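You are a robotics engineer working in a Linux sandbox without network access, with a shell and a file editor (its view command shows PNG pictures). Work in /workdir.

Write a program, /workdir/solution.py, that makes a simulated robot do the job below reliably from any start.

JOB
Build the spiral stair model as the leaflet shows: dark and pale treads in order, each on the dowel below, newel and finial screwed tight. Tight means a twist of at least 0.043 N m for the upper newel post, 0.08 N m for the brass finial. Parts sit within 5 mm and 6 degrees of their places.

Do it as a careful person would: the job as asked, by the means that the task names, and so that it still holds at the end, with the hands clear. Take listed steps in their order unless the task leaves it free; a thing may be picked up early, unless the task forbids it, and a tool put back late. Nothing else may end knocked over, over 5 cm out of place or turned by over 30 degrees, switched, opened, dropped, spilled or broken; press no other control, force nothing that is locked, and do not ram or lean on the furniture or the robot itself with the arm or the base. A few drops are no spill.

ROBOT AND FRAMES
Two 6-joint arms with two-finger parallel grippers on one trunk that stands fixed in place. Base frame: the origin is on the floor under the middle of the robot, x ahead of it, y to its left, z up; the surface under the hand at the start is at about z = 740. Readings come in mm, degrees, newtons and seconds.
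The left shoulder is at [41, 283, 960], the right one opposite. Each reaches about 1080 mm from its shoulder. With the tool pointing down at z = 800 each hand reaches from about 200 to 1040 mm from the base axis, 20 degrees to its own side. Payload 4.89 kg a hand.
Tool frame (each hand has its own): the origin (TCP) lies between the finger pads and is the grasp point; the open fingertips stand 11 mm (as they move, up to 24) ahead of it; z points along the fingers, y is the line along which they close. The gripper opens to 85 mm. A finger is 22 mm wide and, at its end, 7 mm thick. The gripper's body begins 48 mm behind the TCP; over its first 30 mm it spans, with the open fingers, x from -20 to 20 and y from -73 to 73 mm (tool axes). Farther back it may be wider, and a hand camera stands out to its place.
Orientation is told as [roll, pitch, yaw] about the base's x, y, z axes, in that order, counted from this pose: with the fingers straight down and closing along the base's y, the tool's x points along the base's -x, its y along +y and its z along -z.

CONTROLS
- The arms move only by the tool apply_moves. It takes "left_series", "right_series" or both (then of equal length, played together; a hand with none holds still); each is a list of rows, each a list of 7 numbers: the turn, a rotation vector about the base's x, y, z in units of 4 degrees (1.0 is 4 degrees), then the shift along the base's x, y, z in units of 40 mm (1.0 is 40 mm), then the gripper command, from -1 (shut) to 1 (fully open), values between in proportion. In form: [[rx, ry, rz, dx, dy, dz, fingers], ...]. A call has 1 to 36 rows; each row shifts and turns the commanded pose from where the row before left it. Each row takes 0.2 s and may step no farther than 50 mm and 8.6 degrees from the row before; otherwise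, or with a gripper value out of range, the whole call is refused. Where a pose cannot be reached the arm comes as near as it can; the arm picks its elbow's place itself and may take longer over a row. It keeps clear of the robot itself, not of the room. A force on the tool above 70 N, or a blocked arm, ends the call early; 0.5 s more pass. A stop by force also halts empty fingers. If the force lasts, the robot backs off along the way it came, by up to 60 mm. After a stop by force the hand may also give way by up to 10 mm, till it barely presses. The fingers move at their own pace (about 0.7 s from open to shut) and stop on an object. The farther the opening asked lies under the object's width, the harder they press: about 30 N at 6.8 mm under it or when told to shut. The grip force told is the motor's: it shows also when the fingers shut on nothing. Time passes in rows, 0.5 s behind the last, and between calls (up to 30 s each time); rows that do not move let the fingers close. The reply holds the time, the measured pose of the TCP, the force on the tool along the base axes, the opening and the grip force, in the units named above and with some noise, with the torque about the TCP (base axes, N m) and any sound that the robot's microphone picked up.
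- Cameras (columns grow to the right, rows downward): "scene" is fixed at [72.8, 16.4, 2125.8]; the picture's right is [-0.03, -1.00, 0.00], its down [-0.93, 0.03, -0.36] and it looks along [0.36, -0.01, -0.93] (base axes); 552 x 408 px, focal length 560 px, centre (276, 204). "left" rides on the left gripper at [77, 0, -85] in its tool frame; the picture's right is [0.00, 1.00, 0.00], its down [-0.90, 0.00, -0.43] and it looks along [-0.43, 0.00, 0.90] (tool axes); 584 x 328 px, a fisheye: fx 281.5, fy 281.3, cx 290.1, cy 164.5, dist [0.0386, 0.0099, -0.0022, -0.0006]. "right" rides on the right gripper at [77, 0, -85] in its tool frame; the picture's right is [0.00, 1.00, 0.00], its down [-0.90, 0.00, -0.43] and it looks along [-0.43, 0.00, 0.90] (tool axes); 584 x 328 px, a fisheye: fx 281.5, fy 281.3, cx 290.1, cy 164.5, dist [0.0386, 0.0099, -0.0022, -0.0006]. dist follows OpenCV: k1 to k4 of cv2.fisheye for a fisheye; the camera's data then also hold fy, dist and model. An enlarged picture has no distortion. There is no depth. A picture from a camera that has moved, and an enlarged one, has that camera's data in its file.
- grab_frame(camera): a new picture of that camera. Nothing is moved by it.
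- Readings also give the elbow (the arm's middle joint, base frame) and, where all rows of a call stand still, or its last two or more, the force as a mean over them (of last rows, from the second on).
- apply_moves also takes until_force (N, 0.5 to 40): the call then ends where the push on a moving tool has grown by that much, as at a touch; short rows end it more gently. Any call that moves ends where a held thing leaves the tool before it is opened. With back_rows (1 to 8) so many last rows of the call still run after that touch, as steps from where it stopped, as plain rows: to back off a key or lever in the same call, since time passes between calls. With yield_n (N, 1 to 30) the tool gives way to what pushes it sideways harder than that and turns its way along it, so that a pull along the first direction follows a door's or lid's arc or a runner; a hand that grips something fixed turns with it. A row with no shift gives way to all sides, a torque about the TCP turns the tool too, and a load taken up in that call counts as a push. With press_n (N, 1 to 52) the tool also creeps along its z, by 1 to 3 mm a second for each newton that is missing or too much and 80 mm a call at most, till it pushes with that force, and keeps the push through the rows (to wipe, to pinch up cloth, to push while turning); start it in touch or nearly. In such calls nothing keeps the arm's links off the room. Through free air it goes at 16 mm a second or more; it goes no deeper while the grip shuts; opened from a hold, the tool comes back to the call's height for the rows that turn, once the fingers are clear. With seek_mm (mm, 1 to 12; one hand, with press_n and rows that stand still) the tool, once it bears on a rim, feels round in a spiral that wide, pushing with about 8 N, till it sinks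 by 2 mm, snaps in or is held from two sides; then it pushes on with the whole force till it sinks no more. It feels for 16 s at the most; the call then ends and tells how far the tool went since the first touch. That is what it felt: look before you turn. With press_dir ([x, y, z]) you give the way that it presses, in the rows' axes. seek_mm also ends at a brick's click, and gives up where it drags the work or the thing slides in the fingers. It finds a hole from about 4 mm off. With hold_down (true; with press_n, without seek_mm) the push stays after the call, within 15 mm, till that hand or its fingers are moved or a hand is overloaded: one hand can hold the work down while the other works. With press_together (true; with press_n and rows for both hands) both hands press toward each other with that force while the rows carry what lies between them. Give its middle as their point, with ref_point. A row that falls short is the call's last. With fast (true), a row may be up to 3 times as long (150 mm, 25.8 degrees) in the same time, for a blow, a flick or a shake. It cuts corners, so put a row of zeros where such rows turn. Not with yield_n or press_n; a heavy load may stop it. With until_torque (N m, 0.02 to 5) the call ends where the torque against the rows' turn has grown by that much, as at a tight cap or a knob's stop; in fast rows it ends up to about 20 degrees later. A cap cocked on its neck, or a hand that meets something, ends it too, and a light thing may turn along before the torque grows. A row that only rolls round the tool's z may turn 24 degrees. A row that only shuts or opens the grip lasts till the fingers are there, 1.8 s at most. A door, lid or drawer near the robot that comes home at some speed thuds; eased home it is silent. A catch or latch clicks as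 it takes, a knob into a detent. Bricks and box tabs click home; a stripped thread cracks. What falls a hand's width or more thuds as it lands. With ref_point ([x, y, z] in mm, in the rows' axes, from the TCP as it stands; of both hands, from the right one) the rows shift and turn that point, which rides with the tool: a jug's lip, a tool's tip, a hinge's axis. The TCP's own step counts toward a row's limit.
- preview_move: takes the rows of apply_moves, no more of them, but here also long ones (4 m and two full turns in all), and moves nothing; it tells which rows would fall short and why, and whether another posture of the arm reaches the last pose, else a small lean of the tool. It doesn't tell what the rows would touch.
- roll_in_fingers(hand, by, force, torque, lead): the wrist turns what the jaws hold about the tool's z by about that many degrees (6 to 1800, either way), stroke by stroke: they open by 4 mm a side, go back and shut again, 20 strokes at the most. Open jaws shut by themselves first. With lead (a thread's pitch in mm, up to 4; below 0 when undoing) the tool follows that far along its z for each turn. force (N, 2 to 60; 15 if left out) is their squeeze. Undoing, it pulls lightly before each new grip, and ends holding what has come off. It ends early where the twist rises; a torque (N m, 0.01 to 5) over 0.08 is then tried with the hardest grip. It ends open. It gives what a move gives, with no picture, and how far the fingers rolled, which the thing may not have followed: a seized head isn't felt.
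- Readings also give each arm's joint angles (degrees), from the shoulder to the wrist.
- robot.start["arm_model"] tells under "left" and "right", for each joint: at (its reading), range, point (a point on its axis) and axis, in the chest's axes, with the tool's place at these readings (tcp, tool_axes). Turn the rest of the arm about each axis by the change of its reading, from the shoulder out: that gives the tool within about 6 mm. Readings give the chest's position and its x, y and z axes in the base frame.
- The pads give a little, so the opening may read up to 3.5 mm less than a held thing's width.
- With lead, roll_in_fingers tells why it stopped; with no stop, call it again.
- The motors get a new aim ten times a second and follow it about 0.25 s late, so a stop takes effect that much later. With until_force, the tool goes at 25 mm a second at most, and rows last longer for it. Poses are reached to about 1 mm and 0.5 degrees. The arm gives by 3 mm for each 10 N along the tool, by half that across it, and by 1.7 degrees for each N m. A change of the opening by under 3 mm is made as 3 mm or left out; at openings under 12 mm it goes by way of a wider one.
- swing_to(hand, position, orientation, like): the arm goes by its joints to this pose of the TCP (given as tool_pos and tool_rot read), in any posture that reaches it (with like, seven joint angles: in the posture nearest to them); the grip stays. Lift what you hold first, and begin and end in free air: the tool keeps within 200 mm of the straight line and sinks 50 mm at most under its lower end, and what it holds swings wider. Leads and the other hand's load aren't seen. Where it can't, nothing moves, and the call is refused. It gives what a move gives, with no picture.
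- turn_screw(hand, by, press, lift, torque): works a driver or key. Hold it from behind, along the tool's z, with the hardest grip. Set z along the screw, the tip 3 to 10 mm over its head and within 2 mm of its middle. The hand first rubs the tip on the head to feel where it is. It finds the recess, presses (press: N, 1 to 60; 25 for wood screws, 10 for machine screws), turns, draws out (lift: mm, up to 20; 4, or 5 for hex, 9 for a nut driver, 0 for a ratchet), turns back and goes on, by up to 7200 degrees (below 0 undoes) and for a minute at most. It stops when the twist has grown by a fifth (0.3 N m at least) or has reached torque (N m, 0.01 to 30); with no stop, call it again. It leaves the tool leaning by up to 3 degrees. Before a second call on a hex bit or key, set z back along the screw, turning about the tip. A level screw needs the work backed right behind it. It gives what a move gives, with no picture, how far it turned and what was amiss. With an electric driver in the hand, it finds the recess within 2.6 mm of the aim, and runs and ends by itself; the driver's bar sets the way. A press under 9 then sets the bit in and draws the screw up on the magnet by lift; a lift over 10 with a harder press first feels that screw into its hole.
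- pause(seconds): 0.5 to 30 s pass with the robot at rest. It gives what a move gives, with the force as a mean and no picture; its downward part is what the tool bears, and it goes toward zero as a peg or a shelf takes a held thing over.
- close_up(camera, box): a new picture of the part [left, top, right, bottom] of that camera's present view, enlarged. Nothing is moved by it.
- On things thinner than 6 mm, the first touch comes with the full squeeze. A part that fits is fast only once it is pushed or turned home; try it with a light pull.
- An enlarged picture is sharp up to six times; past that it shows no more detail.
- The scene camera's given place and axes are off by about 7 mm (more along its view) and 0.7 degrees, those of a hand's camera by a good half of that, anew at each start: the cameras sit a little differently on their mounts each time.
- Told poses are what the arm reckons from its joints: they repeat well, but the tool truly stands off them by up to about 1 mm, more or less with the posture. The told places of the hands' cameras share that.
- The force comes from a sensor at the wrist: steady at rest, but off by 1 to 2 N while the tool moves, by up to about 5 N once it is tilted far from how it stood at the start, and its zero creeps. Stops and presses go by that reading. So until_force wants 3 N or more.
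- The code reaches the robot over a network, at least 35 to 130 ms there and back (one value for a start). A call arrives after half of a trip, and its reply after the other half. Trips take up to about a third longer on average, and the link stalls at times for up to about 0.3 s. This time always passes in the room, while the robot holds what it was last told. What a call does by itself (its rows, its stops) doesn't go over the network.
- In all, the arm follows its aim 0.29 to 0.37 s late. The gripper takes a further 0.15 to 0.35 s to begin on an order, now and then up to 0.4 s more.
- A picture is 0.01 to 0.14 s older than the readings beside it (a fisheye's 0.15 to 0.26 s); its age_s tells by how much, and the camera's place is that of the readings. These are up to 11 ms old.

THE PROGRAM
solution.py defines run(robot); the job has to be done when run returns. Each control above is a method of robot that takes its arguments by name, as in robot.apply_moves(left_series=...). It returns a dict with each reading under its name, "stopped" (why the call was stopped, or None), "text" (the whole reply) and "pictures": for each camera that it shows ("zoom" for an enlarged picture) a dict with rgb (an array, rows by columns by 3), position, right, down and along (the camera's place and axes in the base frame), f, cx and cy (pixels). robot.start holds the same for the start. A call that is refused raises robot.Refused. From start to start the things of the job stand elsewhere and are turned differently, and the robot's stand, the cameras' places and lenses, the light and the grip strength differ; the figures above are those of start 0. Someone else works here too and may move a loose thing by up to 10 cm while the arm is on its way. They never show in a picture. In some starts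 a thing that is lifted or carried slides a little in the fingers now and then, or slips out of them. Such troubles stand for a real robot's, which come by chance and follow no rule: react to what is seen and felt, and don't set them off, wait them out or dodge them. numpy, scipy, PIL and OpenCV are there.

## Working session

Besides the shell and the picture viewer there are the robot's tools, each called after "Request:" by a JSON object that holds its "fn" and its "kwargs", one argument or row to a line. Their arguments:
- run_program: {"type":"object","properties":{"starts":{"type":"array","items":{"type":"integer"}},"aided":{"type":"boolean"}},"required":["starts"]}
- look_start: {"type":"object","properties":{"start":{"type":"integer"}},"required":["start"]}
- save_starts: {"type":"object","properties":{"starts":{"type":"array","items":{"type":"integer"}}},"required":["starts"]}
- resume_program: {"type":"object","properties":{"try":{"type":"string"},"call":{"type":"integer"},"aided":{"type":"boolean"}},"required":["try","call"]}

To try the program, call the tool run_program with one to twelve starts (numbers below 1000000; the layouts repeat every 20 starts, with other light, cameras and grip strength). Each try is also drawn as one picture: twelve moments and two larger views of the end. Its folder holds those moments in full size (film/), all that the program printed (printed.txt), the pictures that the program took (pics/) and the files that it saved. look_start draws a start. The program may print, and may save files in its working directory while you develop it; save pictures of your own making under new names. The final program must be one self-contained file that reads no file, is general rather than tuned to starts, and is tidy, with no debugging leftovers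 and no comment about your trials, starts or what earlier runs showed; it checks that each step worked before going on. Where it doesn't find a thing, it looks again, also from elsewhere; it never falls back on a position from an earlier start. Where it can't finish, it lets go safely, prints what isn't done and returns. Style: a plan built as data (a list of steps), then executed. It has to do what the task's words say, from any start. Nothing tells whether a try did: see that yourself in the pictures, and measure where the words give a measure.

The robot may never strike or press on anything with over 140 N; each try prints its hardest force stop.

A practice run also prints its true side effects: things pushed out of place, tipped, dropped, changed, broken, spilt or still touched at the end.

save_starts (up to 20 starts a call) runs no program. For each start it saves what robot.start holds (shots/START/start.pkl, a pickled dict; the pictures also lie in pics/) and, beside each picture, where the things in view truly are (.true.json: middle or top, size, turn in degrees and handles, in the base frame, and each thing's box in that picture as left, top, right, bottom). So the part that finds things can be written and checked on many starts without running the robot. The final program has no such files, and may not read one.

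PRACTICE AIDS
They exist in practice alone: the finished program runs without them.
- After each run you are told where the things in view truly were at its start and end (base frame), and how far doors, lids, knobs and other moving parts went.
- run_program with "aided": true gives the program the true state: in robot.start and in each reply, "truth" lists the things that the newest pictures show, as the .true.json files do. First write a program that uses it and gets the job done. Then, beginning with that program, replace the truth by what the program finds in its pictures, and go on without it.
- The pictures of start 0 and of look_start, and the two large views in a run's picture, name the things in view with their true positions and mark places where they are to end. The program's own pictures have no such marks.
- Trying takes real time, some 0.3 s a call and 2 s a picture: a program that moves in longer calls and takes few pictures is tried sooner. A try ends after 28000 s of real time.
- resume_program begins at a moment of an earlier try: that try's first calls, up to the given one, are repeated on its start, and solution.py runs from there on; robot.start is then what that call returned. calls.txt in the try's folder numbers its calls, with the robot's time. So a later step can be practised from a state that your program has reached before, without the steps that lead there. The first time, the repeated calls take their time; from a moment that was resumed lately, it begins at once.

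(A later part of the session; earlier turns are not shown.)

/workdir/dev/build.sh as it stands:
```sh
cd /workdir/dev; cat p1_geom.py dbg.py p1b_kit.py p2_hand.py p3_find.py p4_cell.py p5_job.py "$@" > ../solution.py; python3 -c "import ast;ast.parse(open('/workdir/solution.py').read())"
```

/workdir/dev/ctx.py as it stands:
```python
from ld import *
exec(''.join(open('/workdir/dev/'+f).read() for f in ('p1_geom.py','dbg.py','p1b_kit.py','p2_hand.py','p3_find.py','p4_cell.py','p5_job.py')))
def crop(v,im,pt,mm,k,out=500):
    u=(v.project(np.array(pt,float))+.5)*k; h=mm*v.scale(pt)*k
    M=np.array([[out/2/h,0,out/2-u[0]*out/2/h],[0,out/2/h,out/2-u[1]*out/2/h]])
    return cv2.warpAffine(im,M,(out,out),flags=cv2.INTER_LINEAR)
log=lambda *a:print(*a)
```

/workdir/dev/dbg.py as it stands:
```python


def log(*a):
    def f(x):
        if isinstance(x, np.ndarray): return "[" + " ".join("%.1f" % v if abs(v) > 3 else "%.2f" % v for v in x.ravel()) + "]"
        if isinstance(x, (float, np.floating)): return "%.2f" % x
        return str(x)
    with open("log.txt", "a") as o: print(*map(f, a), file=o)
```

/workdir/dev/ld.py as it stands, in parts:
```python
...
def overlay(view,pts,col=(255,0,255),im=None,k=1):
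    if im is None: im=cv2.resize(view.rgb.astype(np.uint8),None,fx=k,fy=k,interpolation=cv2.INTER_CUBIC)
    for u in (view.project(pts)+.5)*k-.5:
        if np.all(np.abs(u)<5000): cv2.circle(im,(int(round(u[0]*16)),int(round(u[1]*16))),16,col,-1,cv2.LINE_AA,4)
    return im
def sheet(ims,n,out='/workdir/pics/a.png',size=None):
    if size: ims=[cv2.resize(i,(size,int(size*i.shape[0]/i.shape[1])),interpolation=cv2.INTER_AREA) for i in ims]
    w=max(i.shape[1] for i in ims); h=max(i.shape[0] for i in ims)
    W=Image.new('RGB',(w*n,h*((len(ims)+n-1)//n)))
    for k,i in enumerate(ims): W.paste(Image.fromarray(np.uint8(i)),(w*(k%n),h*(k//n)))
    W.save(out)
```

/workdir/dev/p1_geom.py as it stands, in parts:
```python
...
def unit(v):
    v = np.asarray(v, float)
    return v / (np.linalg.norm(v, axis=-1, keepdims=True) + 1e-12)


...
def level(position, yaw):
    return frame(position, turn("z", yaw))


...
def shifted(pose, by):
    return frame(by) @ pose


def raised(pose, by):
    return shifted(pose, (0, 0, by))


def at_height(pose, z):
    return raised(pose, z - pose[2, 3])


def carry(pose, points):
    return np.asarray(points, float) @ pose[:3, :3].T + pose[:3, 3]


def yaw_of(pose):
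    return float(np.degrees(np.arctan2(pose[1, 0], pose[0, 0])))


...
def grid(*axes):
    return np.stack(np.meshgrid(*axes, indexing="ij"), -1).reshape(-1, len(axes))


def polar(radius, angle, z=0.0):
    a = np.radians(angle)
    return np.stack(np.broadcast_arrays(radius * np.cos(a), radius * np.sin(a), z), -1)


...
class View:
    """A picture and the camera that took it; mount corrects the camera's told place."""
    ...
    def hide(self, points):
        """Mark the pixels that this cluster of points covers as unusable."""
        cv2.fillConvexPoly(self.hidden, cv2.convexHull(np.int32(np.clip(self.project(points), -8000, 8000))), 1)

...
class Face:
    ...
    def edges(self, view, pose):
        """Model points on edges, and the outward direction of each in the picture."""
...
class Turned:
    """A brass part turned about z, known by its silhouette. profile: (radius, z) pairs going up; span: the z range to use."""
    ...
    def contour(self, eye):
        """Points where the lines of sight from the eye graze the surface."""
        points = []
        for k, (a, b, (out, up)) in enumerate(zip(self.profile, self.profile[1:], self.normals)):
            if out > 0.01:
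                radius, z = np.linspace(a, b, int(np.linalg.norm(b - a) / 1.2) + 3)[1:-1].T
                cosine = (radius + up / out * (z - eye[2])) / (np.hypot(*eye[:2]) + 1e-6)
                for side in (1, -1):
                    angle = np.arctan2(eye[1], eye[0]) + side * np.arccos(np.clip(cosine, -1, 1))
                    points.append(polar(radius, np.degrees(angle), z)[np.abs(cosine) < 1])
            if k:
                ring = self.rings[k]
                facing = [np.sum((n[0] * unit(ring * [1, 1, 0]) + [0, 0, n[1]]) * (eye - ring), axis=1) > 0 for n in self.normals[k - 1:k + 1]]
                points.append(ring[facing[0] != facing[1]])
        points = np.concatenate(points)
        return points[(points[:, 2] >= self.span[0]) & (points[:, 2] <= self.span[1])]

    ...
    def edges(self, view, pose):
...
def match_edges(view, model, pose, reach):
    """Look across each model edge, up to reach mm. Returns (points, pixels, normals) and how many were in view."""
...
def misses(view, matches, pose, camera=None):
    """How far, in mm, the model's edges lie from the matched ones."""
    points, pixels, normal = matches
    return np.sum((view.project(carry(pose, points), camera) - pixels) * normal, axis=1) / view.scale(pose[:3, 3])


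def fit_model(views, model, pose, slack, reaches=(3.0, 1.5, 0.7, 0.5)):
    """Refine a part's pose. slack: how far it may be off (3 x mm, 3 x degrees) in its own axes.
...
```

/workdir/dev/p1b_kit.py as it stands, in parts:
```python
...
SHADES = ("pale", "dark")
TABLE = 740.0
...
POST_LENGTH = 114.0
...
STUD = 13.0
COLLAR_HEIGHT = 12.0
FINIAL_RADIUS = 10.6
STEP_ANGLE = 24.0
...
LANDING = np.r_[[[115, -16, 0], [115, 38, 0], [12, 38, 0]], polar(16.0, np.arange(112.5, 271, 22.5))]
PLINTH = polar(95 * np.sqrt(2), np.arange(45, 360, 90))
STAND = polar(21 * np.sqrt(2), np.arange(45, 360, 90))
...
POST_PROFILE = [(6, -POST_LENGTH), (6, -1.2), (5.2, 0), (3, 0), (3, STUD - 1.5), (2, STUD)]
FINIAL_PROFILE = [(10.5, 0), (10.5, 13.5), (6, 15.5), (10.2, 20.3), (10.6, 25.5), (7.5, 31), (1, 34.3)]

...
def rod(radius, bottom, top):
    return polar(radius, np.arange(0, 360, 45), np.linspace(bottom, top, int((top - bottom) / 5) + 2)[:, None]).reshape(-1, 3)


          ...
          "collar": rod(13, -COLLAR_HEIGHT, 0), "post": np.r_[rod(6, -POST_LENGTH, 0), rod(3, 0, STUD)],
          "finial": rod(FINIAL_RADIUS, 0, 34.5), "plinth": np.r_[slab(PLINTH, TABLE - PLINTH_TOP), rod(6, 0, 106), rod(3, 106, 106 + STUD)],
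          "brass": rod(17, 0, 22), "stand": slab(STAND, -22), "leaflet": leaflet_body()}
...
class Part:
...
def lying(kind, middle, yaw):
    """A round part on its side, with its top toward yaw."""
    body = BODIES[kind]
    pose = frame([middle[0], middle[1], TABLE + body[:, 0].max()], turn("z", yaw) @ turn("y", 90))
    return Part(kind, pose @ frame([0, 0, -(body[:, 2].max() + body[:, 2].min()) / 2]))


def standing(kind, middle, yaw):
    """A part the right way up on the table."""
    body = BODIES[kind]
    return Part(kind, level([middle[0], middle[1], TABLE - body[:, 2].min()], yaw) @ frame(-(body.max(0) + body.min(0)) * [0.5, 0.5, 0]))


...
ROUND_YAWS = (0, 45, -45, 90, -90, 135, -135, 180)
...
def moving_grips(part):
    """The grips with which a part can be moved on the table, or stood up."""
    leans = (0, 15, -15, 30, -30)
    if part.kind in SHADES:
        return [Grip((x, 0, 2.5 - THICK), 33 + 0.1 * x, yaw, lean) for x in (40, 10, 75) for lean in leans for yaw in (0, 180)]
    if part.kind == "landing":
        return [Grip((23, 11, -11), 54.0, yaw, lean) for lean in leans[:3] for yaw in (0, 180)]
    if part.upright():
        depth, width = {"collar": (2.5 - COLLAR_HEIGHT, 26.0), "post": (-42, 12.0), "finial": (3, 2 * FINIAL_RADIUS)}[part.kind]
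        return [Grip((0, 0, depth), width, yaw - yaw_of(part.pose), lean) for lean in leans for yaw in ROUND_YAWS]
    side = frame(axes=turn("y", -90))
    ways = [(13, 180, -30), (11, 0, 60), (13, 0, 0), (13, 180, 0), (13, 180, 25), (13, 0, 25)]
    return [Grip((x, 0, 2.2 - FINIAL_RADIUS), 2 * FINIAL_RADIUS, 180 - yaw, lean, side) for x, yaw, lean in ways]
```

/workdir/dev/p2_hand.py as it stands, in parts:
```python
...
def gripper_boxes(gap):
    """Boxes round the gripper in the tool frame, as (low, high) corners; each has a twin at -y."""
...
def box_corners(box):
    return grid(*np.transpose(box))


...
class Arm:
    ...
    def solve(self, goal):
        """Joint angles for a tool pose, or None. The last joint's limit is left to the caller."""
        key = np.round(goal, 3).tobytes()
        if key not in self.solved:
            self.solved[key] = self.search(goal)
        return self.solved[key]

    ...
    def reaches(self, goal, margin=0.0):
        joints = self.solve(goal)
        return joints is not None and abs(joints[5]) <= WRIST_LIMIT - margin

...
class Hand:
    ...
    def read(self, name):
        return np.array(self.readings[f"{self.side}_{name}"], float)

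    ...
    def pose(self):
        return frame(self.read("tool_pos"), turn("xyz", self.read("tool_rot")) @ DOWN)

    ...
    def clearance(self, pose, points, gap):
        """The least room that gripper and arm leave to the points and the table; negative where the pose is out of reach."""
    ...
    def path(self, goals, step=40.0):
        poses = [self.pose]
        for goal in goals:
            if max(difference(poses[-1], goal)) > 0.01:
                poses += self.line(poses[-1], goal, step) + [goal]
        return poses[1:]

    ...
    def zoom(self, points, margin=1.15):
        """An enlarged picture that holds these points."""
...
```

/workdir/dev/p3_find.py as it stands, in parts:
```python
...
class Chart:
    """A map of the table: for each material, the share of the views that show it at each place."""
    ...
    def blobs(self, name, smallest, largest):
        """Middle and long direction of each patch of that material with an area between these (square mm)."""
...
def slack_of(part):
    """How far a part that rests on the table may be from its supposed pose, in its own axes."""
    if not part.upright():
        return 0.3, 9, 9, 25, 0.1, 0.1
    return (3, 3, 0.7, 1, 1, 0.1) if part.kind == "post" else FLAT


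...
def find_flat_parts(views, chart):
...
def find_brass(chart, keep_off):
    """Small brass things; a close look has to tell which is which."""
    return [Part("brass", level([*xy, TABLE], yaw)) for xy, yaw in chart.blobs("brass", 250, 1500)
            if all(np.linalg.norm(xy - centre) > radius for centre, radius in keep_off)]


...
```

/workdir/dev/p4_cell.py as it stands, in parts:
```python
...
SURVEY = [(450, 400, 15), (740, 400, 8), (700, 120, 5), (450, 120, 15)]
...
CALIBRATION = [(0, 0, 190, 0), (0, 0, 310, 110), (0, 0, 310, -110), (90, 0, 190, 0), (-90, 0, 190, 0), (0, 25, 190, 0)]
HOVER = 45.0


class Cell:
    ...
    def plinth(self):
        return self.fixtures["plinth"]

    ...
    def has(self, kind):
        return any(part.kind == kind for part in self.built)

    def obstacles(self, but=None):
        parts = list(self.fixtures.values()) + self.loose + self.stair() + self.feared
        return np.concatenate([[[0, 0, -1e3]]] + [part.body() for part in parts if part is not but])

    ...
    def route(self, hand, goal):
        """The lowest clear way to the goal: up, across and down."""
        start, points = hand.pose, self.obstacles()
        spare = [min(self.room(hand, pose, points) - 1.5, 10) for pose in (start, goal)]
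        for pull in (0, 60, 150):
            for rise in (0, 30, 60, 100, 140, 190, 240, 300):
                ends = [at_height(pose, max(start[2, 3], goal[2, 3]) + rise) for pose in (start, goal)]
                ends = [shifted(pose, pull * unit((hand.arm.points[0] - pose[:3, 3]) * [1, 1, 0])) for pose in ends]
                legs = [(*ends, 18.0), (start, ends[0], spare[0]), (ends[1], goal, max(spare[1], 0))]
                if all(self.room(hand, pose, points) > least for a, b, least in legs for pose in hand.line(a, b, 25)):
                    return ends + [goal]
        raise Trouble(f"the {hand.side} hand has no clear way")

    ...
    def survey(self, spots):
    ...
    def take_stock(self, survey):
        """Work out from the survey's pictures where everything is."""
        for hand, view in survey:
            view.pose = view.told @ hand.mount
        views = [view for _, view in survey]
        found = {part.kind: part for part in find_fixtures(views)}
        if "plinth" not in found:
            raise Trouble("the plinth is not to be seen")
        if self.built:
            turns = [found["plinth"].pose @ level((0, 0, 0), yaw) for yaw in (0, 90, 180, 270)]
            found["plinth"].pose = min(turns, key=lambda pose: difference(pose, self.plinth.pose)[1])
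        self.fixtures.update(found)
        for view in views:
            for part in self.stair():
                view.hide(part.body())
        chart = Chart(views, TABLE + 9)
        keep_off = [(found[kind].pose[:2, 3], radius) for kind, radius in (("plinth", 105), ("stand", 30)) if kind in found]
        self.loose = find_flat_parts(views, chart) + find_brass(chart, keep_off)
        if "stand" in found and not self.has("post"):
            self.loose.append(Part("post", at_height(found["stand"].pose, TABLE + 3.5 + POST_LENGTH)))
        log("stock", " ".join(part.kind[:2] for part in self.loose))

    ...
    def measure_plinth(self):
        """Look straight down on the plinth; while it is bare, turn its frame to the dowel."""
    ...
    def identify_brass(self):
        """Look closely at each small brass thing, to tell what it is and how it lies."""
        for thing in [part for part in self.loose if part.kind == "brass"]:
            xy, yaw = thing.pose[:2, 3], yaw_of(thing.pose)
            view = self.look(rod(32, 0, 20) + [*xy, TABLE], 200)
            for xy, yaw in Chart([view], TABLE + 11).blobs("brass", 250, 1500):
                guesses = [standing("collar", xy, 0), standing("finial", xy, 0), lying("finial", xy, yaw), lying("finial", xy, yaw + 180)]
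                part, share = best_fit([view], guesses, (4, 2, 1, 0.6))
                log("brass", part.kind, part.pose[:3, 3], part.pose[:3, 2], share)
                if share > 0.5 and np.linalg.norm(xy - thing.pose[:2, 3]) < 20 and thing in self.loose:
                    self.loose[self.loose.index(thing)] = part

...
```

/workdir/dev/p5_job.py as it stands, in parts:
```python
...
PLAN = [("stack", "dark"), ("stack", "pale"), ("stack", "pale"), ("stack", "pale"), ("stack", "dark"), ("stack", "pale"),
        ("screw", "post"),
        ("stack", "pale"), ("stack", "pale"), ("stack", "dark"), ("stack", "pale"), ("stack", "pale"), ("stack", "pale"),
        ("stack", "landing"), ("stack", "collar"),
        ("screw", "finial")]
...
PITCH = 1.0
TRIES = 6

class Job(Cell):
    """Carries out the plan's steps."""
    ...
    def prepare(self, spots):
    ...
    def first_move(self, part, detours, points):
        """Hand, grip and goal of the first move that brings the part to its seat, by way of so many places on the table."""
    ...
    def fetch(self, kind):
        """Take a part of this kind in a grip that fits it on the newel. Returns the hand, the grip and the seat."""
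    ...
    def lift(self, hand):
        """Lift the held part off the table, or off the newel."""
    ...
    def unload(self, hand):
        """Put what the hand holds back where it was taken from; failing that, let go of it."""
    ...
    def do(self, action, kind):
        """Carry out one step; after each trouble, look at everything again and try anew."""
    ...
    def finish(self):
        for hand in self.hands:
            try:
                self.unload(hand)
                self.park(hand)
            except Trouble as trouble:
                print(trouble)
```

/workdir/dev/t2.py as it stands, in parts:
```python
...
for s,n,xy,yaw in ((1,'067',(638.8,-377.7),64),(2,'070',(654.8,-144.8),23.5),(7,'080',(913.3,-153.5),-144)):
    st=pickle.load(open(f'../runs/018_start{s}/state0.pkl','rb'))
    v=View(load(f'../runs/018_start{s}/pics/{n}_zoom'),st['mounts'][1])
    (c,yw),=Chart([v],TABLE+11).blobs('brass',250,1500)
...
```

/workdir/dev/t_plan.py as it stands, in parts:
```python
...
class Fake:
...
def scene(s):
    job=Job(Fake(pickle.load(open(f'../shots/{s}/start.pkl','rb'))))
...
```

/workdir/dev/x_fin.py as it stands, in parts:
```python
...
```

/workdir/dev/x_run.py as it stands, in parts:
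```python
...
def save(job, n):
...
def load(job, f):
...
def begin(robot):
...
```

View /workdir/pics/a.png

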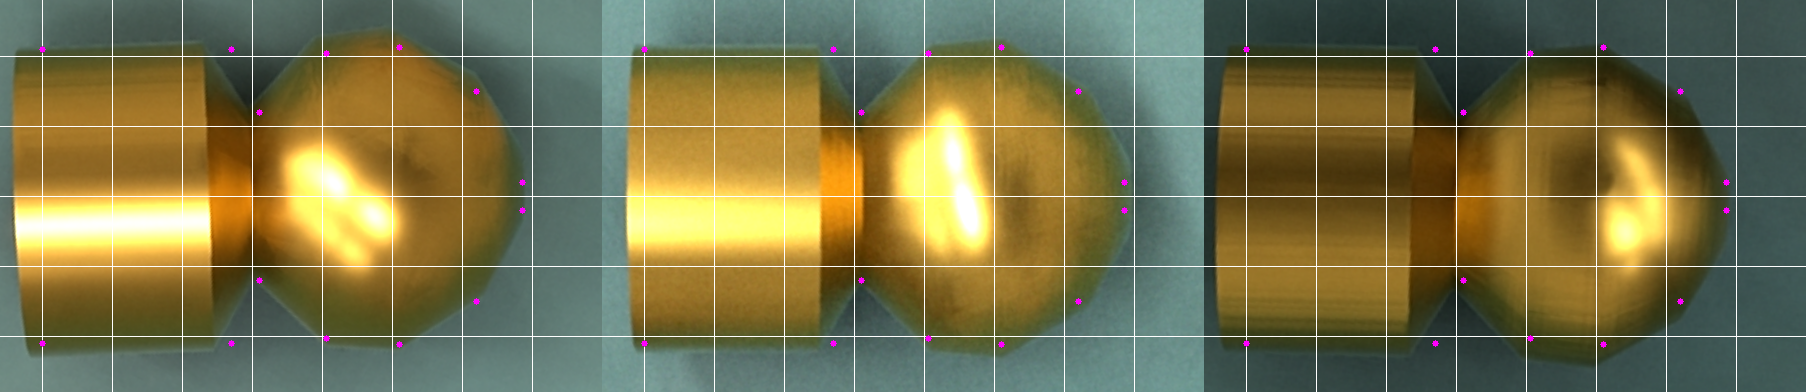

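```bash
cd /workdir/dev; cat > t3.py <<'E'
from ctx import *
prof=np.array([(11,0),(11,13.2),(6,16.2),(10.4,21.1),(11.3,26.2),(8.2,32),(2.2,35.4)])
data=[]
for s,n in ((1,'067'),(2,'070'),(7,'080')):
    st=pickle.load(open(f'../runs/018_start{s}/state0.pkl','rb'))
    v=View(load(f'../runs/018_start{s}/pics/{n}_zoom'),st['mounts'][1])
    (c,yw),=Chart([v],TABLE+11).blobs('brass',250,1500)
    M=Turned(prof.tolist())
    fits=[fit_model([v],M,raised(lying('finial',c,y).pose,.5),(0.3,9,9,25,.1,.1),(4,2,1,.6)) for y in (yw,yw+180)]
    print([round(f[1],2) for f in fits]); p,sh=max(fits,key=lambda f:f[1])
    m,_=match_edges(v,M,p,0.6); e=misses(v,m,p)
    for z0,z1 in ((-1,.2),(.2,13),(13.3,16),(16.3,21),(21.2,26),(26.3,32),(32,36)):
        k=(m[0][:,2]>z0)&(m[0][:,2]<z1); print('  ',z0,z1,k.sum(),np.round(-np.median(e[k]),2) if k.any() else '',end=';')
    print()
    data.append(crop(v,overlay(v,carry(p,M.edges(v,p)[0]),k=3),carry(p,(0,0,18)),24,3))
sheet(data,3)
E
python3 t3.py
```

```text
[0.74, 0.22]
   -1 0.2 21 -0.02;   0.2 13 24 -0.27;   13.3 16 10 -0.29;   16.3 21 12 0.02;   21.2 26 10 0.22;   26.3 32 12 -0.1;   32 36 32 0.02;
[0.23, 0.59]
   -1 0.2 20 -0.06;   0.2 13 21 -0.09;   13.3 16 8 -0.28;   16.3 21 12 -0.15;   21.2 26 10 0.22;   26.3 32 12 -0.02;   32 36 31 -0.3;
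[0.79, 0.31]
   -1 0.2 22 -0.02;   0.2 13 24 -0.26;   13.3 16 10 -0.27;   16.3 21 12 -0.04;   21.2 26 10 0.3;   26.3 32 12 0.03;   32 36 32 0.0;
```

View /workdir/pics/a.png

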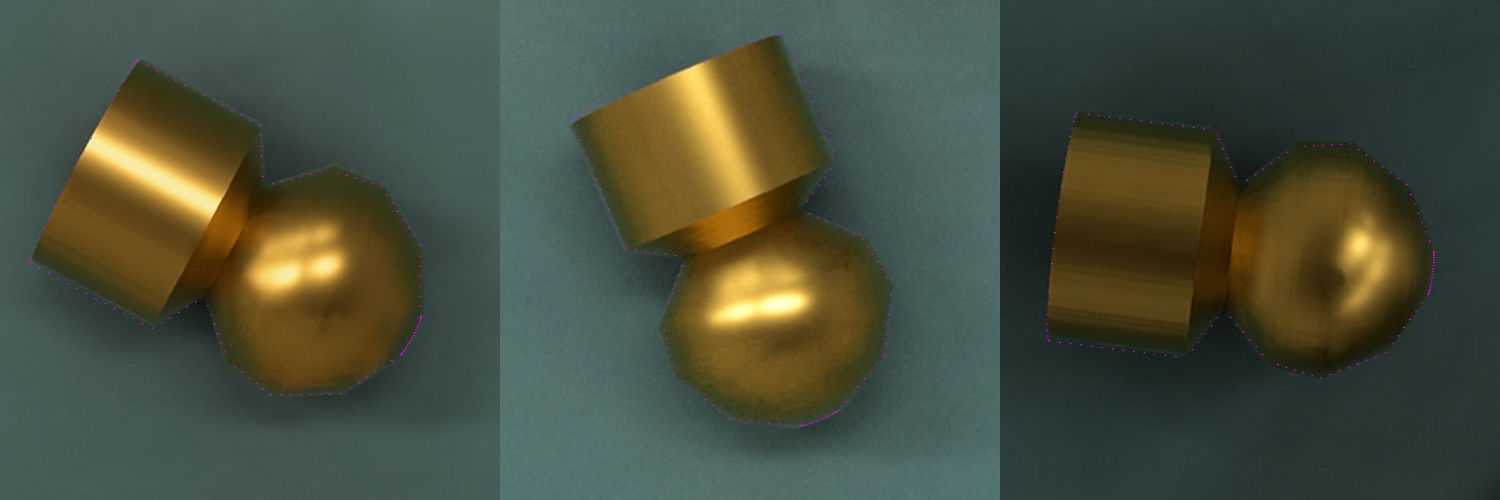

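```bash
cd /workdir/dev; python3 - <<'E'
s=open('p1b_kit.py').read()
s=s.replace("FINIAL_PROFILE = [(10.5, 0), (10.5, 13.5), (6, 15.5), (10.2, 20.3), (10.6, 25.5), (7.5, 31), (1, 34.3)]","FINIAL_PROFILE = [(10.8, 0), (10.8, 13), (5.8, 16.2), (10.5, 21.1), (11.5, 26.2), (8.2, 32), (2.2, 35.3)]")
s=s.replace("FINIAL_RADIUS = 10.6","FINIAL_RADIUS = 11.2").replace("rod(FINIAL_RADIUS, 0, 34.5)","rod(FINIAL_RADIUS, 0, 35.5)")
s=s.replace("PLINTH = polar(","HANDRAIL = grid([34, 117], [28, 41], [33, 46])\nPLINTH = polar(")
open('p1b_kit.py','w').write(s)
s=open('p1_geom.py').read()
s=s.replace("points.append(ring[facing[0] != facing[1]])","points.append(ring[facing[0] != facing[1]][::int(np.ceil(9 / a[0]))])")
open('p1_geom.py','w').write(s)
s=open('p3_find.py').read()
s=s.replace("return 0.3, 9, 9, 25, 0.1, 0.1","return 0.3, 9, 9, 25, 1, 0.1")
open('p3_find.py','w').write(s)
s=open('p4_cell.py').read()
a=s.index("        chart = Chart(views, TABLE + 9)\n"); b=s.index('        log("stock"')
s=s[:a]+'''        self.loose = find_flat_parts(views, Chart(views, TABLE + 9))
        if "stand" in found and not self.has("post"):
            self.loose.append(Part("post", at_height(found["stand"].pose, TABLE + 3.5 + POST_LENGTH)))
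        for view in views:
            for part in self.loose:
                if part.kind not in SHADES:
                    view.hide(carry(part.pose, HANDRAIL if part.kind == "landing" else rod(10, -POST_LENGTH, STUD)))
        keep_off = [(found[kind].pose[:2, 3], radius) for kind, radius in (("plinth", 105), ("stand", 30)) if kind in found]
        self.loose += find_brass(Chart(views, TABLE + 9), keep_off)
'''+s[b:]
s=s.replace("if share > 0.5 and np.linalg.norm(xy - thing","if share > 0.45 and np.linalg.norm(xy - thing")
open('p4_cell.py','w').write(s)
s=open('x_fin.py').read()
s=s.replace('''        try:
''','''        try:
            job.seats = lambda kind: [level((*job.plinth.pose[:2, 3], 984), yaw) for yaw in ROUND_YAWS]
''')
open('x_fin.py','w').write(s)
E
cat > t2.py <<'E'
from t_plan import *
for s in (1,2,7):
    d=f'../runs/018_start{s}'
    st=pickle.load(open(d+'/state0.pkl','rb'))
    job=scene(s)
    for h,m in zip(job.hands,st['mounts']): h.mount=m
    fs=sorted(glob.glob(d+'/pics/*zoom.png'))[:8]
    job.take_stock([(job.hands[k//4],View(load(f))) for k,f in enumerate(fs)])
    print([p.pose[:2,3] for p in job.loose if p.kind=='brass'])
E
python3 t2.py; python3 t3.py >/dev/null; sh build.sh x_run.py x_fin.py
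```

```text
stock pa pa pa da da da pa pa pa pa pa pa la po br br
[array([ 646.48648649, -364.45945946]), array([ 787.92647059, -391.13235294])]
stock pa pa pa pa da pa da da pa pa pa pa la po br br
[array([ 669.38461538, -137.94405594]), array([691.35294118, -35.10294118])]
stock pa pa pa pa pa da pa pa da da pa pa la po br br
[array([ 606.48, -557.2 ]), array([ 903.47928994, -162.50887574])]
```

Request:
{"fn": "run_program", "kwargs": {
  "starts": [1,2,7]
}}

```text
start 1: the program ran to its end; ended at 198 s after 76 calls; force stops 0; side effects: none; picture: runs/019_start1/film.png
truly, at the start (base frame, mm): stair model plinth middle [609.0, -2.0, 810.0], turned -97.0 degrees; dark stair tread middle [624.0, 308.0, 751.0], turned -180.0 degrees; pale stair tread middle [404.0, -113.0, 751.0], turned -84.0 degrees; pale stair tread middle [711.0, -343.0, 751.0], turned -88.0 degrees; pale stair tread middle [758.0, 278.0, 751.0], turned -87.0 degrees; dark stair tread middle [582.0, -237.0, 751.0], turned 67.0 degrees; pale stair tread middle [520.0, 182.0, 751.0], turned 156.0 degrees; pale stair tread middle [798.0, -45.0, 751.0], turned -17.0 degrees; pale stair tread middle [645.0, 180.0, 751.0], turned 113.0 degrees; dark stair tread middle [389.0, -295.0, 751.0], turned -93.0 degrees; pale stair tread middle [673.0, -185.0, 751.0], turned -77.0 degrees; pale stair tread middle [364.0, 400.0, 751.0], turned -118.0 degrees; pale stair tread middle [865.0, -157.0, 751.0], turned -41.0 degrees; stair landing middle [776.0, 81.0, 769.0], turned -82.0 degrees; brass collar middle [788.0, -392.0, 746.0], turned -38.0 degrees; upper newel post middle [770.0, -150.0, 807.0], turned -90.0 degrees
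truly, at the end (base frame, mm): stair model plinth middle [609.0, -2.0, 810.0], turned -97.0 degrees; dark stair tread middle [624.0, 308.0, 751.0], turned -180.0 degrees; pale stair tread middle [404.0, -113.0, 751.0], turned -84.0 degrees; pale stair tread middle [711.0, -343.0, 751.0], turned -88.0 degrees; pale stair tread middle [758.0, 278.0, 751.0], turned -87.0 degrees; dark stair tread middle [582.0, -237.0, 751.0], turned 67.0 degrees; pale stair tread middle [520.0, 182.0, 751.0], turned 156.0 degrees; pale stair tread middle [798.0, -45.0, 751.0], turned -17.0 degrees; pale stair tread middle [645.0, 180.0, 751.0], turned 113.0 degrees; dark stair tread middle [389.0, -295.0, 751.0], turned -93.0 degrees; pale stair tread middle [673.0, -185.0, 751.0], turned -77.0 degrees; pale stair tread middle [364.0, 400.0, 751.0], turned -118.0 degrees; pale stair tread middle [865.0, -157.0, 751.0], turned -41.0 degrees; stair landing middle [776.0, 80.0, 769.0], turned -82.0 degrees; brass collar middle [864.0, -327.0, 746.0], turned -25.0 degrees; upper newel post middle [770.0, -150.0, 807.0], turned -90.0 degrees

start 2: the program ran to its end; ended at 236 s after 87 calls; force stops 0; side effects: none; picture: runs/019_start2/film.png
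truly, at the start (base frame, mm): stair model plinth middle [559.0, 102.0, 810.0], turned -85.0 degrees; dark stair tread middle [578.0, 459.0, 751.0], turned 171.0 degrees; pale stair tread middle [414.0, 294.0, 751.0], turned -152.0 degrees; pale stair tread middle [615.0, -83.0, 751.0], turned -90.0 degrees; pale stair tread middle [717.0, 478.0, 751.0], turned 6.0 degrees; dark stair tread middle [456.0, -314.0, 751.0], turned 106.0 degrees; pale stair tread middle [550.0, 266.0, 751.0], turned 161.0 degrees; pale stair tread middle [771.0, -306.0, 751.0], turned -59.0 degrees; pale stair tread middle [898.0, 65.0, 751.0], turned -122.0 degrees; dark stair tread middle [444.0, -69.0, 751.0], turned 3.0 degrees; pale stair tread middle [866.0, -182.0, 751.0], turned -80.0 degrees; pale stair tread middle [434.0, 426.0, 751.0], turned -87.0 degrees; pale stair tread middle [663.0, -273.0, 751.0], turned -77.0 degrees; stair landing middle [746.0, 193.0, 769.0], turned 68.0 degrees; brass collar middle [693.0, -39.0, 746.0], turned -155.0 degrees; upper newel post middle [770.0, -50.0, 807.0], turned -90.0 degrees
truly, at the end (base frame, mm): stair model plinth middle [559.0, 102.0, 810.0], turned -85.0 degrees; dark stair tread middle [578.0, 459.0, 751.0], turned 171.0 degrees; pale stair tread middle [414.0, 294.0, 751.0], turned -152.0 degrees; pale stair tread middle [615.0, -83.0, 751.0], turned -90.0 degrees; pale stair tread middle [717.0, 478.0, 751.0], turned 6.0 degrees; dark stair tread middle [456.0, -314.0, 751.0], turned 106.0 degrees; pale stair tread middle [550.0, 266.0, 751.0], turned 161.0 degrees; pale stair tread middle [771.0, -306.0, 751.0], turned -59.0 degrees; pale stair tread middle [898.0, 65.0, 751.0], turned -122.0 degrees; dark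 stair tread middle [444.0, -69.0, 751.0], turned 3.0 degrees; pale stair tread middle [866.0, -182.0, 751.0], turned -80.0 degrees; pale stair tread middle [434.0, 426.0, 751.0], turned -87.0 degrees; pale stair tread middle [663.0, -273.0, 751.0], turned -77.0 degrees; stair landing middle [746.0, 194.0, 769.0], turned 68.0 degrees; brass collar middle [693.0, -37.0, 746.0], turned -156.0 degrees; upper newel post middle [770.0, -50.0, 807.0], turned -90.0 degrees

start 7: the program ran to its end; ended at 197 s after 75 calls; force stops 0; side effects: none; picture: runs/019_start7/film.png
truly, at the start (base frame, mm): stair model plinth middle [750.0, -108.0, 810.0], turned 6.0 degrees; dark stair tread middle [692.0, 258.0, 751.0], turned 74.0 degrees; pale stair tread middle [558.0, 47.0, 751.0], turned 174.0 degrees; pale stair tread middle [493.0, -398.0, 751.0], turned -80.0 degrees; pale stair tread middle [784.0, 89.0, 751.0], turned 92.0 degrees; dark stair tread middle [574.0, -347.0, 751.0], turned -85.0 degrees; pale stair tread middle [820.0, 297.0, 751.0], turned -32.0 degrees; pale stair tread middle [1011.0, -449.0, 751.0], turned 149.0 degrees; pale stair tread middle [684.0, 72.0, 751.0], turned -68.0 degrees; dark stair tread middle [580.0, -168.0, 751.0], turned -51.0 degrees; pale stair tread middle [818.0, -386.0, 751.0], turned -97.0 degrees; pale stair tread middle [490.0, 171.0, 751.0], turned -102.0 degrees; pale stair tread middle [726.0, -319.0, 751.0], turned 96.0 degrees; stair landing middle [866.0, 98.0, 769.0], turned 94.0 degrees; brass collar middle [604.0, -557.0, 746.0], turned -171.0 degrees; upper newel post middle [870.0, -250.0, 807.0], turned -90.0 degrees
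truly, at the end (base frame, mm): stair model plinth middle [750.0, -108.0, 810.0], turned 6.0 degrees; dark stair tread middle [692.0, 258.0, 751.0], turned 74.0 degrees; pale stair tread middle [558.0, 47.0, 751.0], turned 174.0 degrees; pale stair tread middle [493.0, -398.0, 751.0], turned -80.0 degrees; pale stair tread middle [784.0, 89.0, 751.0], turned 92.0 degrees; dark stair tread middle [574.0, -347.0, 751.0], turned -85.0 degrees; pale stair tread middle [820.0, 297.0, 751.0], turned -32.0 degrees; pale stair tread middle [1011.0, -449.0, 751.0], turned 149.0 degrees; pale stair tread middle [684.0, 72.0, 751.0], turned -68.0 degrees; dark stair tread middle [580.0, -168.0, 751.0], turned -51.0 degrees; pale stair tread middle [818.0, -386.0, 751.0], turned -97.0 degrees; pale stair tread middle [490.0, 171.0, 751.0], turned -102.0 degrees; pale stair tread middle [726.0, -319.0, 751.0], turned 96.0 degrees; stair landing middle [866.0, 98.0, 769.0], turned 94.0 degrees; brass collar middle [604.0, -557.0, 746.0], turned -171.0 degrees; upper newel post middle [870.0, -250.0, 807.0], turned -90.0 degrees
```

```bash
cd /workdir; for d in runs/019*; do echo $d; tail -n +8 $d/log.txt; ls $d/pics | grep zoom.png | tail -n +22 | tr '\n' ' '; done
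```

```text
runs/019_start1
brass finial [637.8 -378.7 750.9] [0.48 0.88 0.01] 0.90
brass collar [787.4 -392.0 752.1] [-0.00 -0.00 1.00] 1.00
!! no finial part is to be had
inspect collar [0.00 0.00 0.00] 0.00 0.00
!! the collar part is not where it was
inspect landing [-0.21 -0.02 -1.17] 0.13 0.86
grip left (12, 0, 0) 54.00
in hand [0.64 -1.43 -0.40] [0.10 -0.03 0.77] 0.83
stopped left : the force on the tool changed by as much as was asked; the commanded p [769.9 118.6 764.0] [-0.50 0.60 1.90]
067_zoom.png 070_zoom.png 076_zoom.png 084_zoom.png 090_zoom.png runs/019_start2
brass finial [654.3 -145.2 750.6] [0.92 0.40 0.01] 0.88
brass collar [690.7 -36.6 752.0] [-0.00 0.00 1.00] 1.00
!! no finial part is to be had
inspect collar [0.08 0.19 0.00] 0.54 1.00
grip right (0, 4, 0) 25.60
in hand [0.49 1.29 0.12] [0.04 -0.21 0.02] 0.94
stopped right ): the force on the tool changed by as much as was asked; the commanded  [691.4 -36.3 766.1] [0.10 -0.30 1.10]
inspect landing [-0.17 -0.28 0.14] 0.20 0.86
grip left (12, 0, 0) 54.00
in hand [-0.10 1.21 -0.15] [-0.09 0.04 -0.22] 0.74
stopped left : the force on the tool changed by as much as was asked; the commanded p [732.4 160.4 765.4] [-0.60 0.40 0.60]
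070_zoom.png 073_zoom.png 079_zoom.png 085_zoom.png 098_zoom.png 103_zoom.png runs/019_start7
brass collar [605.7 -557.6 752.0] [0.00 0.00 1.00] 1.00
brass finial [914.4 -152.9 750.9] [-0.79 -0.61 0.01] 0.96
!! no finial part is to be had
inspect collar [0.09 -0.11 0.28] 0.05 1.00
grip right (0, -2, 0) 25.70
in hand [-0.09 0.52 0.14] [-0.05 -0.06 -0.01] 1.00
stopped right ): the force on the tool changed by as much as was asked; the commanded  [605.7 -557.4 766.7] [-0.70 0.00 0.80]
!! the left hand was stopped on its way
067_zoom.png 070_zoom.png 077_zoom.png 083_zoom.png 
```

```bash
cd /workdir/dev; cat >> t_plan.py <<'E'
def state(s,f):
    job=Job(Fake(pickle.load(open(f'../shots/{s%20}/start.pkl','rb'))))
    d=pickle.load(open('../runs/'+f,'rb'))
    job.fixtures = {k: Part(k, p) for k, p in d["fixtures"].items()}
    job.loose, job.built = [Part(*p) for p in d["loose"]], [Part(*p) for p in d["built"]]
    for h,m in zip(job.hands,d['mounts']): h.mount=m
    return job
E
cat > t2.py <<'E'
from t_plan import *
np.set_printoptions(precision=1,suppress=True)
job=state(1,'019_start1/state0.pkl')
job.loose=[p for p in job.loose if p.kind!='brass']
part=lying('finial',(646,-364),61); pts=job.obstacles(); h=job.hands[1]
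for g in moving_grips(part):
    p=part.pose@g.pose
    print(g.name,p[:3,3],p[:3,2],h.arm.reaches(p),round(h.clearance(p,pts,g.opening),1),end=' | ')
    for yaw in (0,90,180,-90):
        q=standing('finial',(500,-200),yaw).pose@g.pose
        print(h.arm.reaches(q),round(h.clearance(q,np.zeros((1,3)),g.opening),1),end=' ')
    print(q[:3,3],q[:3,2], min(carry(q,box_corners(gripper_boxes(g.opening)[0]))[:,2]))
E
python3 t2.py; tail -8 ../runs/019_start7/calls.txt; cat ../runs/019_start7/printed.txt
```

```text
(13, 0, -30) [ 637.9 -378.7  768.6] [ 0.2  0.4 -0.9] True 19.3 | False -1.0 True -181.6 False -181.5 True -181.4 [ 500.  -182.6  740.9] [ 0.  -0.9  0.5] 723.0337205583712
(11, 180, 60) [ 632.6 -388.2  763.8] [ 0.4  0.8 -0.5] True 17.1 | False -1.0 True -289.4 True -289.4 True -289.4 [ 500.  -187.4  730.1] [ 0.  -0.5  0.9] 710.0968814932921
(13, 180, 0) [ 643.7 -368.2  766.3] [ 0.  0. -1.] True 17.0 | False -1.0 True -40.0 True -40.0 True -40.0 [ 500.  -184.9  753. ] [ 0. -1. -0.] 742.0
(13, 0, 0) [ 643.7 -368.2  766.3] [ 0.  0. -1.] True 17.0 | False -1.0 False -86.0 False -86.0 False -86.0 [ 500.  -184.9  753. ] [ 0. -1. -0.] 742.0
(13, 0, 25) [ 648.6 -359.2  768.7] [-0.2 -0.4 -0.9] True 14.3 | True -37.2 True -32.7 False -32.7 True -32.7 [ 500.  -182.5  763.2] [ 0.  -0.9 -0.4] 743.4025184129287
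(13, 180, 25) [ 638.8 -377.1  768.7] [ 0.2  0.4 -0.9] True 18.8 | False -1.0 True -159.1 True -159.2 True -159.2 [ 500.  -182.5  742.8] [ 0.  -0.9  0.4] 725.753979802637
68 182.4 s apply_moves
69 184.1 s apply_moves
70 186.0 s apply_moves
71 187.7 s apply_moves
72 192.1 s apply_moves
73 194.7 s apply_moves
74 196.0 s apply_moves
75 197.3 s apply_moves
```

View /workdir/runs/019_start7/film.png

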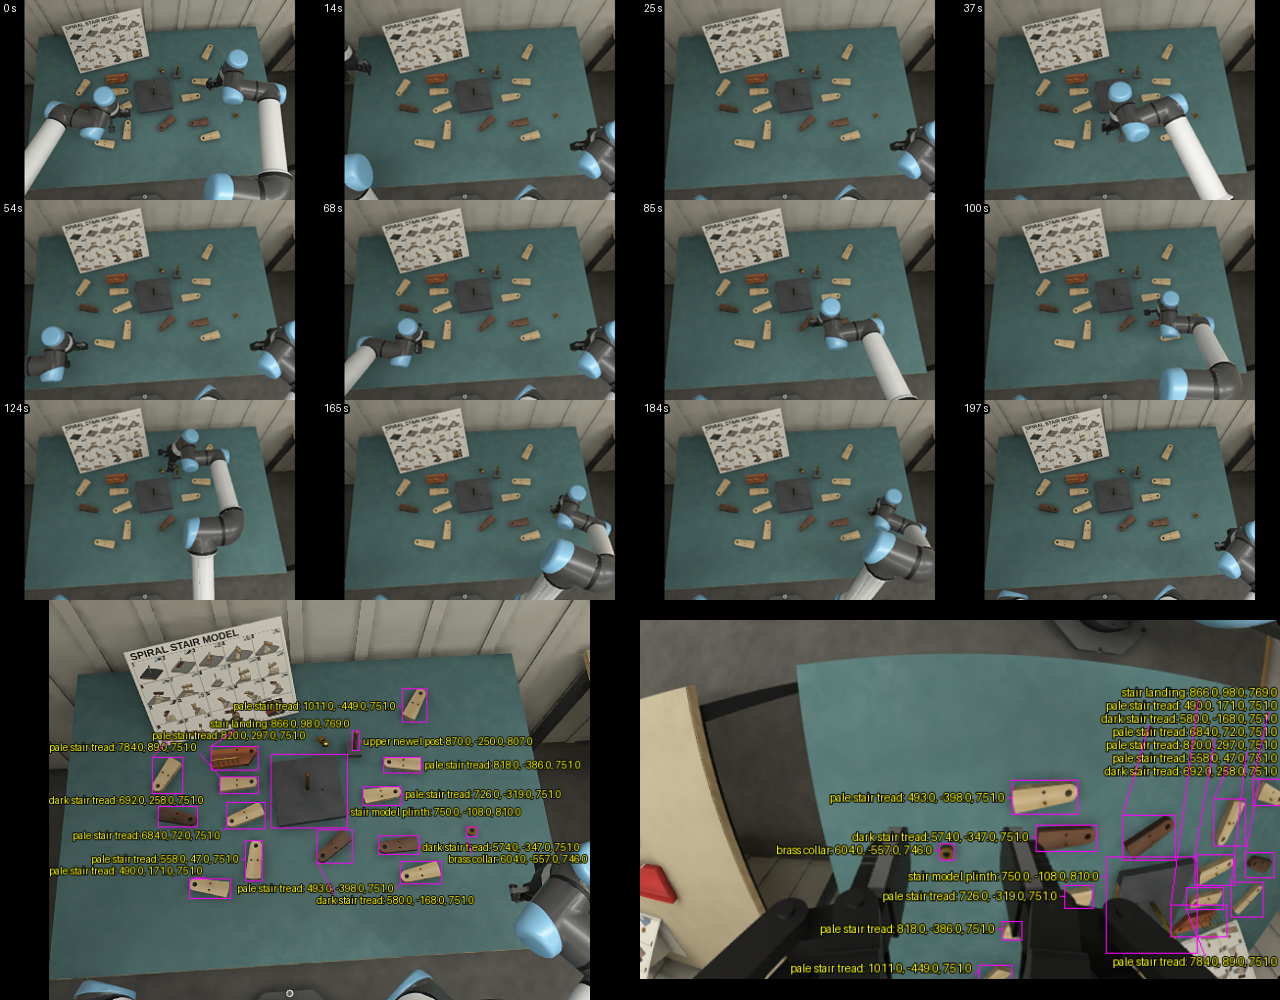

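```bash
cd /workdir/dev; head -7 ../runs/019_start7/log.txt; tail -22 ../runs/019_start7/calls.txt | tr '\n' ' '; cat > t2.py <<'E'
from t_plan import *
np.set_printoptions(precision=1,suppress=True)
job=state(7,'019_start7/state0.pkl')
job.seats = lambda kind: [level((*job.plinth.pose[:2, 3], 984), yaw) for yaw in ROUND_YAWS]
part=[p for p in job.loose if p.kind=='landing'][0]; print(part.pose[:3,3],yaw_of(part.pose))
h,g,seat=job.first_move(part,0,job.obstacles(part)); print(h.side,g.name)
h.readings['left_tool_pos']=[360,540,1110]; h.readings['left_tool_rot']=[0,0,0]; h.readings['left_finger_gap']=65
goal=raised(part.pose@g.pose,45)
r=job.route(h,goal)
for p in h.path(r): print(p[:3,3],round(yaw_of(p)),h.arm.solve(p))
E
python3 t2.py
```

```text
stock pa pa pa pa pa pa pa pa da da pa da la po br br
mount left [2.76 -1.33 -5.0 -0.53 0.31 -0.40] 6 0.07
mount right [0.59 4.7 7.9 -0.01 0.22 0.03] 6 0.12
stock pa pa pa pa pa pa pa pa da da pa da la po br br
plinth [751.2 -108.8 762.3] 5.47 0.82
dowel -84.53 [0.28 0.28 0.27 0.50]
== state 0 t 113.80 call 49
54 124.3 s close_up 55 155.6 s apply_moves 56 156.9 s apply_moves 57 159.0 s apply_moves 58 165.0 s apply_moves 59 165.1 s close_up 60 168.0 s apply_moves 61 170.1 s apply_moves 62 172.0 s apply_moves 63 174.3 s apply_moves 64 174.3 s close_up 65 175.7 s apply_moves 66 177.4 s apply_moves 67 180.1 s apply_moves 68 182.4 s apply_moves 69 184.1 s apply_moves 70 186.0 s apply_moves 71 187.7 s apply_moves 72 192.1 s apply_moves 73 194.7 s apply_moves 74 196.0 s apply_moves 75 197.3 s apply_moves [881.1  48.3 756.5] 93.30298749996801
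left (12, 0, 0)
[ 325.2  526.1 1110. ] -180 [-49.8 -34.  118.2  84.2  90.  -49.8]
[ 290.4  512.1 1110. ] -180 [-54.5 -40.7 120.4  79.7  90.  -54.5]
[ 255.6  498.2 1110. ] -180 [-61.4 -47.8 122.   74.2  90.  -61.4]
[ 220.8  484.2 1110. ] -180 [-72.5 -55.8 122.8  67.   90.  -72.5]
[ 220.8  484.2 1110. ] 180 [-72.5 -55.8 122.8  67.   90.  -72.5]
[ 249.2  464.  1110. ] -175 [-56.8 -51.2 122.5  71.3  90.  -51.6]
[ 277.6  443.8 1110. ] -170 [-44.  -46.2 121.7  75.6  90.  -33.7]
[ 306.   423.6 1110. ] -164 [-33.9 -41.1 120.5  79.5  90.  -18.3]
[ 334.4  403.4 1110. ] -159 [-25.7 -35.9 119.   83.1  90.   -5. ]
[ 362.9  383.2 1110. ] -154 [-19.1 -30.7 116.8  86.1  90.    6.8]
[ 391.3  363.  1110. ] -149 [-13.7 -25.6 114.3  88.8  90.   17.4]
[ 419.7  342.8 1110. ] -144 [ -9.2 -20.6 111.5  90.9  90.   27. ]
[ 448.1  322.6 1110. ] -139 [ -5.5 -15.7 108.3  92.6  90.1  36. ]
[ 476.6  302.4 1110. ] -133 [ -2.2 -10.8 104.6  93.8  90.1  44.4]
[ 505.   282.2 1110. ] -128 [  0.5  -6.1 100.6  94.6  90.1  52.4]
[ 533.4  262.  1110. ] -123 [ 2.9 -1.4 96.2 94.9 90.1 59.9]
[ 561.8  241.8 1110. ] -118 [ 5.   3.3 91.5 94.8 90.1 67.2]
[ 590.2  221.6 1110. ] -113 [ 6.9  7.9 86.3 94.4 90.1 74.2]
[ 618.7  201.4 1110. ] -107 [ 8.5 12.6 80.7 93.5 90.1 81.1]
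[ 647.1  181.2 1110. ] -102 [10.  17.4 74.6 92.1 90.1 87.7]
[ 675.5  161.  1110. ] -97 [11.3 22.3 67.8 90.3 90.1 94.2]
[ 703.9  140.8 1110. ] -92 [ 12.5  27.5  60.3  87.9  90.1 100.6]
[ 732.4  120.6 1110. ] -87 [ 13.5  33.2  51.6  84.9  90.1 106.9]
[ 732.4  120.6 1110. ] -87 [ 13.5  33.2  51.6  84.9  90.1 106.9]
[ 747.6  113.8 1076.7] -87 [ 13.8  35.7  52.4  88.2  90.1 107.1]
[ 762.8  107.1 1043.5] -87 [ 14.   38.5  52.5  91.2  90.1 107.3]
[ 778.   100.3 1010.2] -87 [ 14.2  41.7  52.1  93.9  90.1 107.5]
[793.3  93.5 977. ] -87 [ 14.4  45.   51.1  96.3  90.1 107.7]
[808.5  86.7 943.7] -87 [ 14.6  48.7  49.4  98.2  90.1 107.9]
[823.7  79.9 910.5] -87 [ 14.8  52.6  47.1  99.9  90.1 108.1]
[838.9  73.2 877.2] -87 [ 15.   56.9  43.8 100.9  90.1 108.3]
[854.2  66.4 844. ] -87 [ 15.2  61.6  39.7 101.4  90.1 108.5]
[869.4  59.6 810.7] -87 [ 15.3  66.6  34.6 101.4  90.1 108.6]
[869.4  59.6 810.7] -87 [ 15.3  66.6  34.6 101.4  90.1 108.6]
```

```bash
cd /workdir/dev; python3 - <<'E'
s=open('p1b_kit.py').read()
s=s.replace("2 * FINIAL_RADIUS, 180 - yaw, lean, side)","2 * FINIAL_RADIUS, yaw, lean, side)")
open('p1b_kit.py','w').write(s)
s=open('p4_cell.py').read()
a=s.index("        for pull in (0, 60, 150):"); b=s.index("                legs = [")
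s=s[:a]+'''        lowest = CROSSING if np.linalg.norm((goal - start)[:2, 3]) > 60 else min(start[2, 3], goal[2, 3])
        for pull in (0, 60, 150):
            for rise in (0, 30, 60, 90, 120, 160, 200, 250, 300):
                ends = [at_height(pose, max(pose[2, 3], lowest + rise)) for pose in (start, goal)]
                inward = [(hand.arm.points[0] - pose[:3, 3]) * [1, 1, 0] for pose in ends]
                ends = [shifted(pose, pull * unit(way) * (np.linalg.norm(way) > 650)) for pose, way in zip(ends, inward)]
'''+s[b:]
s=s.replace("HOVER = 45.0","HOVER = 45.0\nCROSSING = TABLE + 110.0")
open('p4_cell.py','w').write(s)
E
cat > t2.py <<'E'
from t_plan import *
np.set_printoptions(precision=1,suppress=True)
for s,xy,yaw in ((1,(646,-364),61),(2,(669,-138),23),(7,(902,-163),-143)):
  job=state(s,f'019_start{s}/state0.pkl')
  job.seats = lambda kind: [level((*job.plinth.pose[:2, 3], 984), yaw) for yaw in ROUND_YAWS]
  job.loose=[p for p in job.loose if p.kind!='brass']
  for y in (yaw,yaw+90,yaw+180,yaw+270):
    part=lying('finial',xy,y); t=time.time()
    for d in (1,2):
        m=job.first_move(part,d,job.obstacles())
        if m: break
    print(s,y,d,m and (m[0].side,m[1].name,m[2][:3,3]),round(time.time()-t))
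E
python3 t2.py
```

```text
1 61 1 ('right', (13, 180, -30), array([ 510., -220.,  740.])) 0
1 151 1 ('left', (13, 180, -30), array([ 510., -220.,  740.])) 0
1 241 1 ('right', (11, 0, 60), array([ 510., -220.,  740.])) 0
1 331 1 ('right', (13, 180, -30), array([ 510., -220.,  740.])) 0
2 23 1 ('left', (13, 180, -30), array([ 510., -220.,  740.])) 0
2 113 1 ('left', (13, 180, -30), array([ 510., -220.,  740.])) 0
2 203 1 ('left', (13, 180, -30), array([ 510., -220.,  740.])) 0
2 293 1 ('right', (11, 0, 60), array([ 510., -220.,  740.])) 0
7 -143 2 ('right', (13, 0, 0), array([ 492.2, -220. ,  751.2])) 2
7 -53 2 ('right', (13, 0, 0), array([ 492.2, -220. ,  751.2])) 1
7 37 2 ('right', (13, 0, 0), array([ 492.2, -220. ,  751.2])) 0
7 127 1 ('left', (13, 180, -30), array([ 510., -220.,  740.])) 0
```

```bash
cd /workdir/dev; cat > x_fin.py <<'E'
import os
def run(robot):
    job = begin(robot)
    if int(os.getcwd().split("start")[-1]) % 2:
        job.prepare(SURVEY); save(job, 0)
        try:
            job.seats = lambda kind: [level((*job.plinth.pose[:2, 3], 984), yaw) for yaw in ROUND_YAWS]
            hand, grip, seat = job.fetch("finial")
            job.lift(hand)
        except Trouble as t:
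            log("!!", t)
        del job.seats
        for h in job.hands: job.unload(h)
        job.take_stock(job.survey(SURVEY)); job.measure_plinth(); job.tried = []
    for action, kind in PLAN:
        if not job.do(action, kind):
            print("gave up at", len(job.built)); break
        save(job, len(job.built))
    job.finish()
E
sed -i 's/^TRIES = 6/TRIES = 4/' p5_job.py; sh build.sh x_run.py x_fin.py
```

```text
(no output)
```

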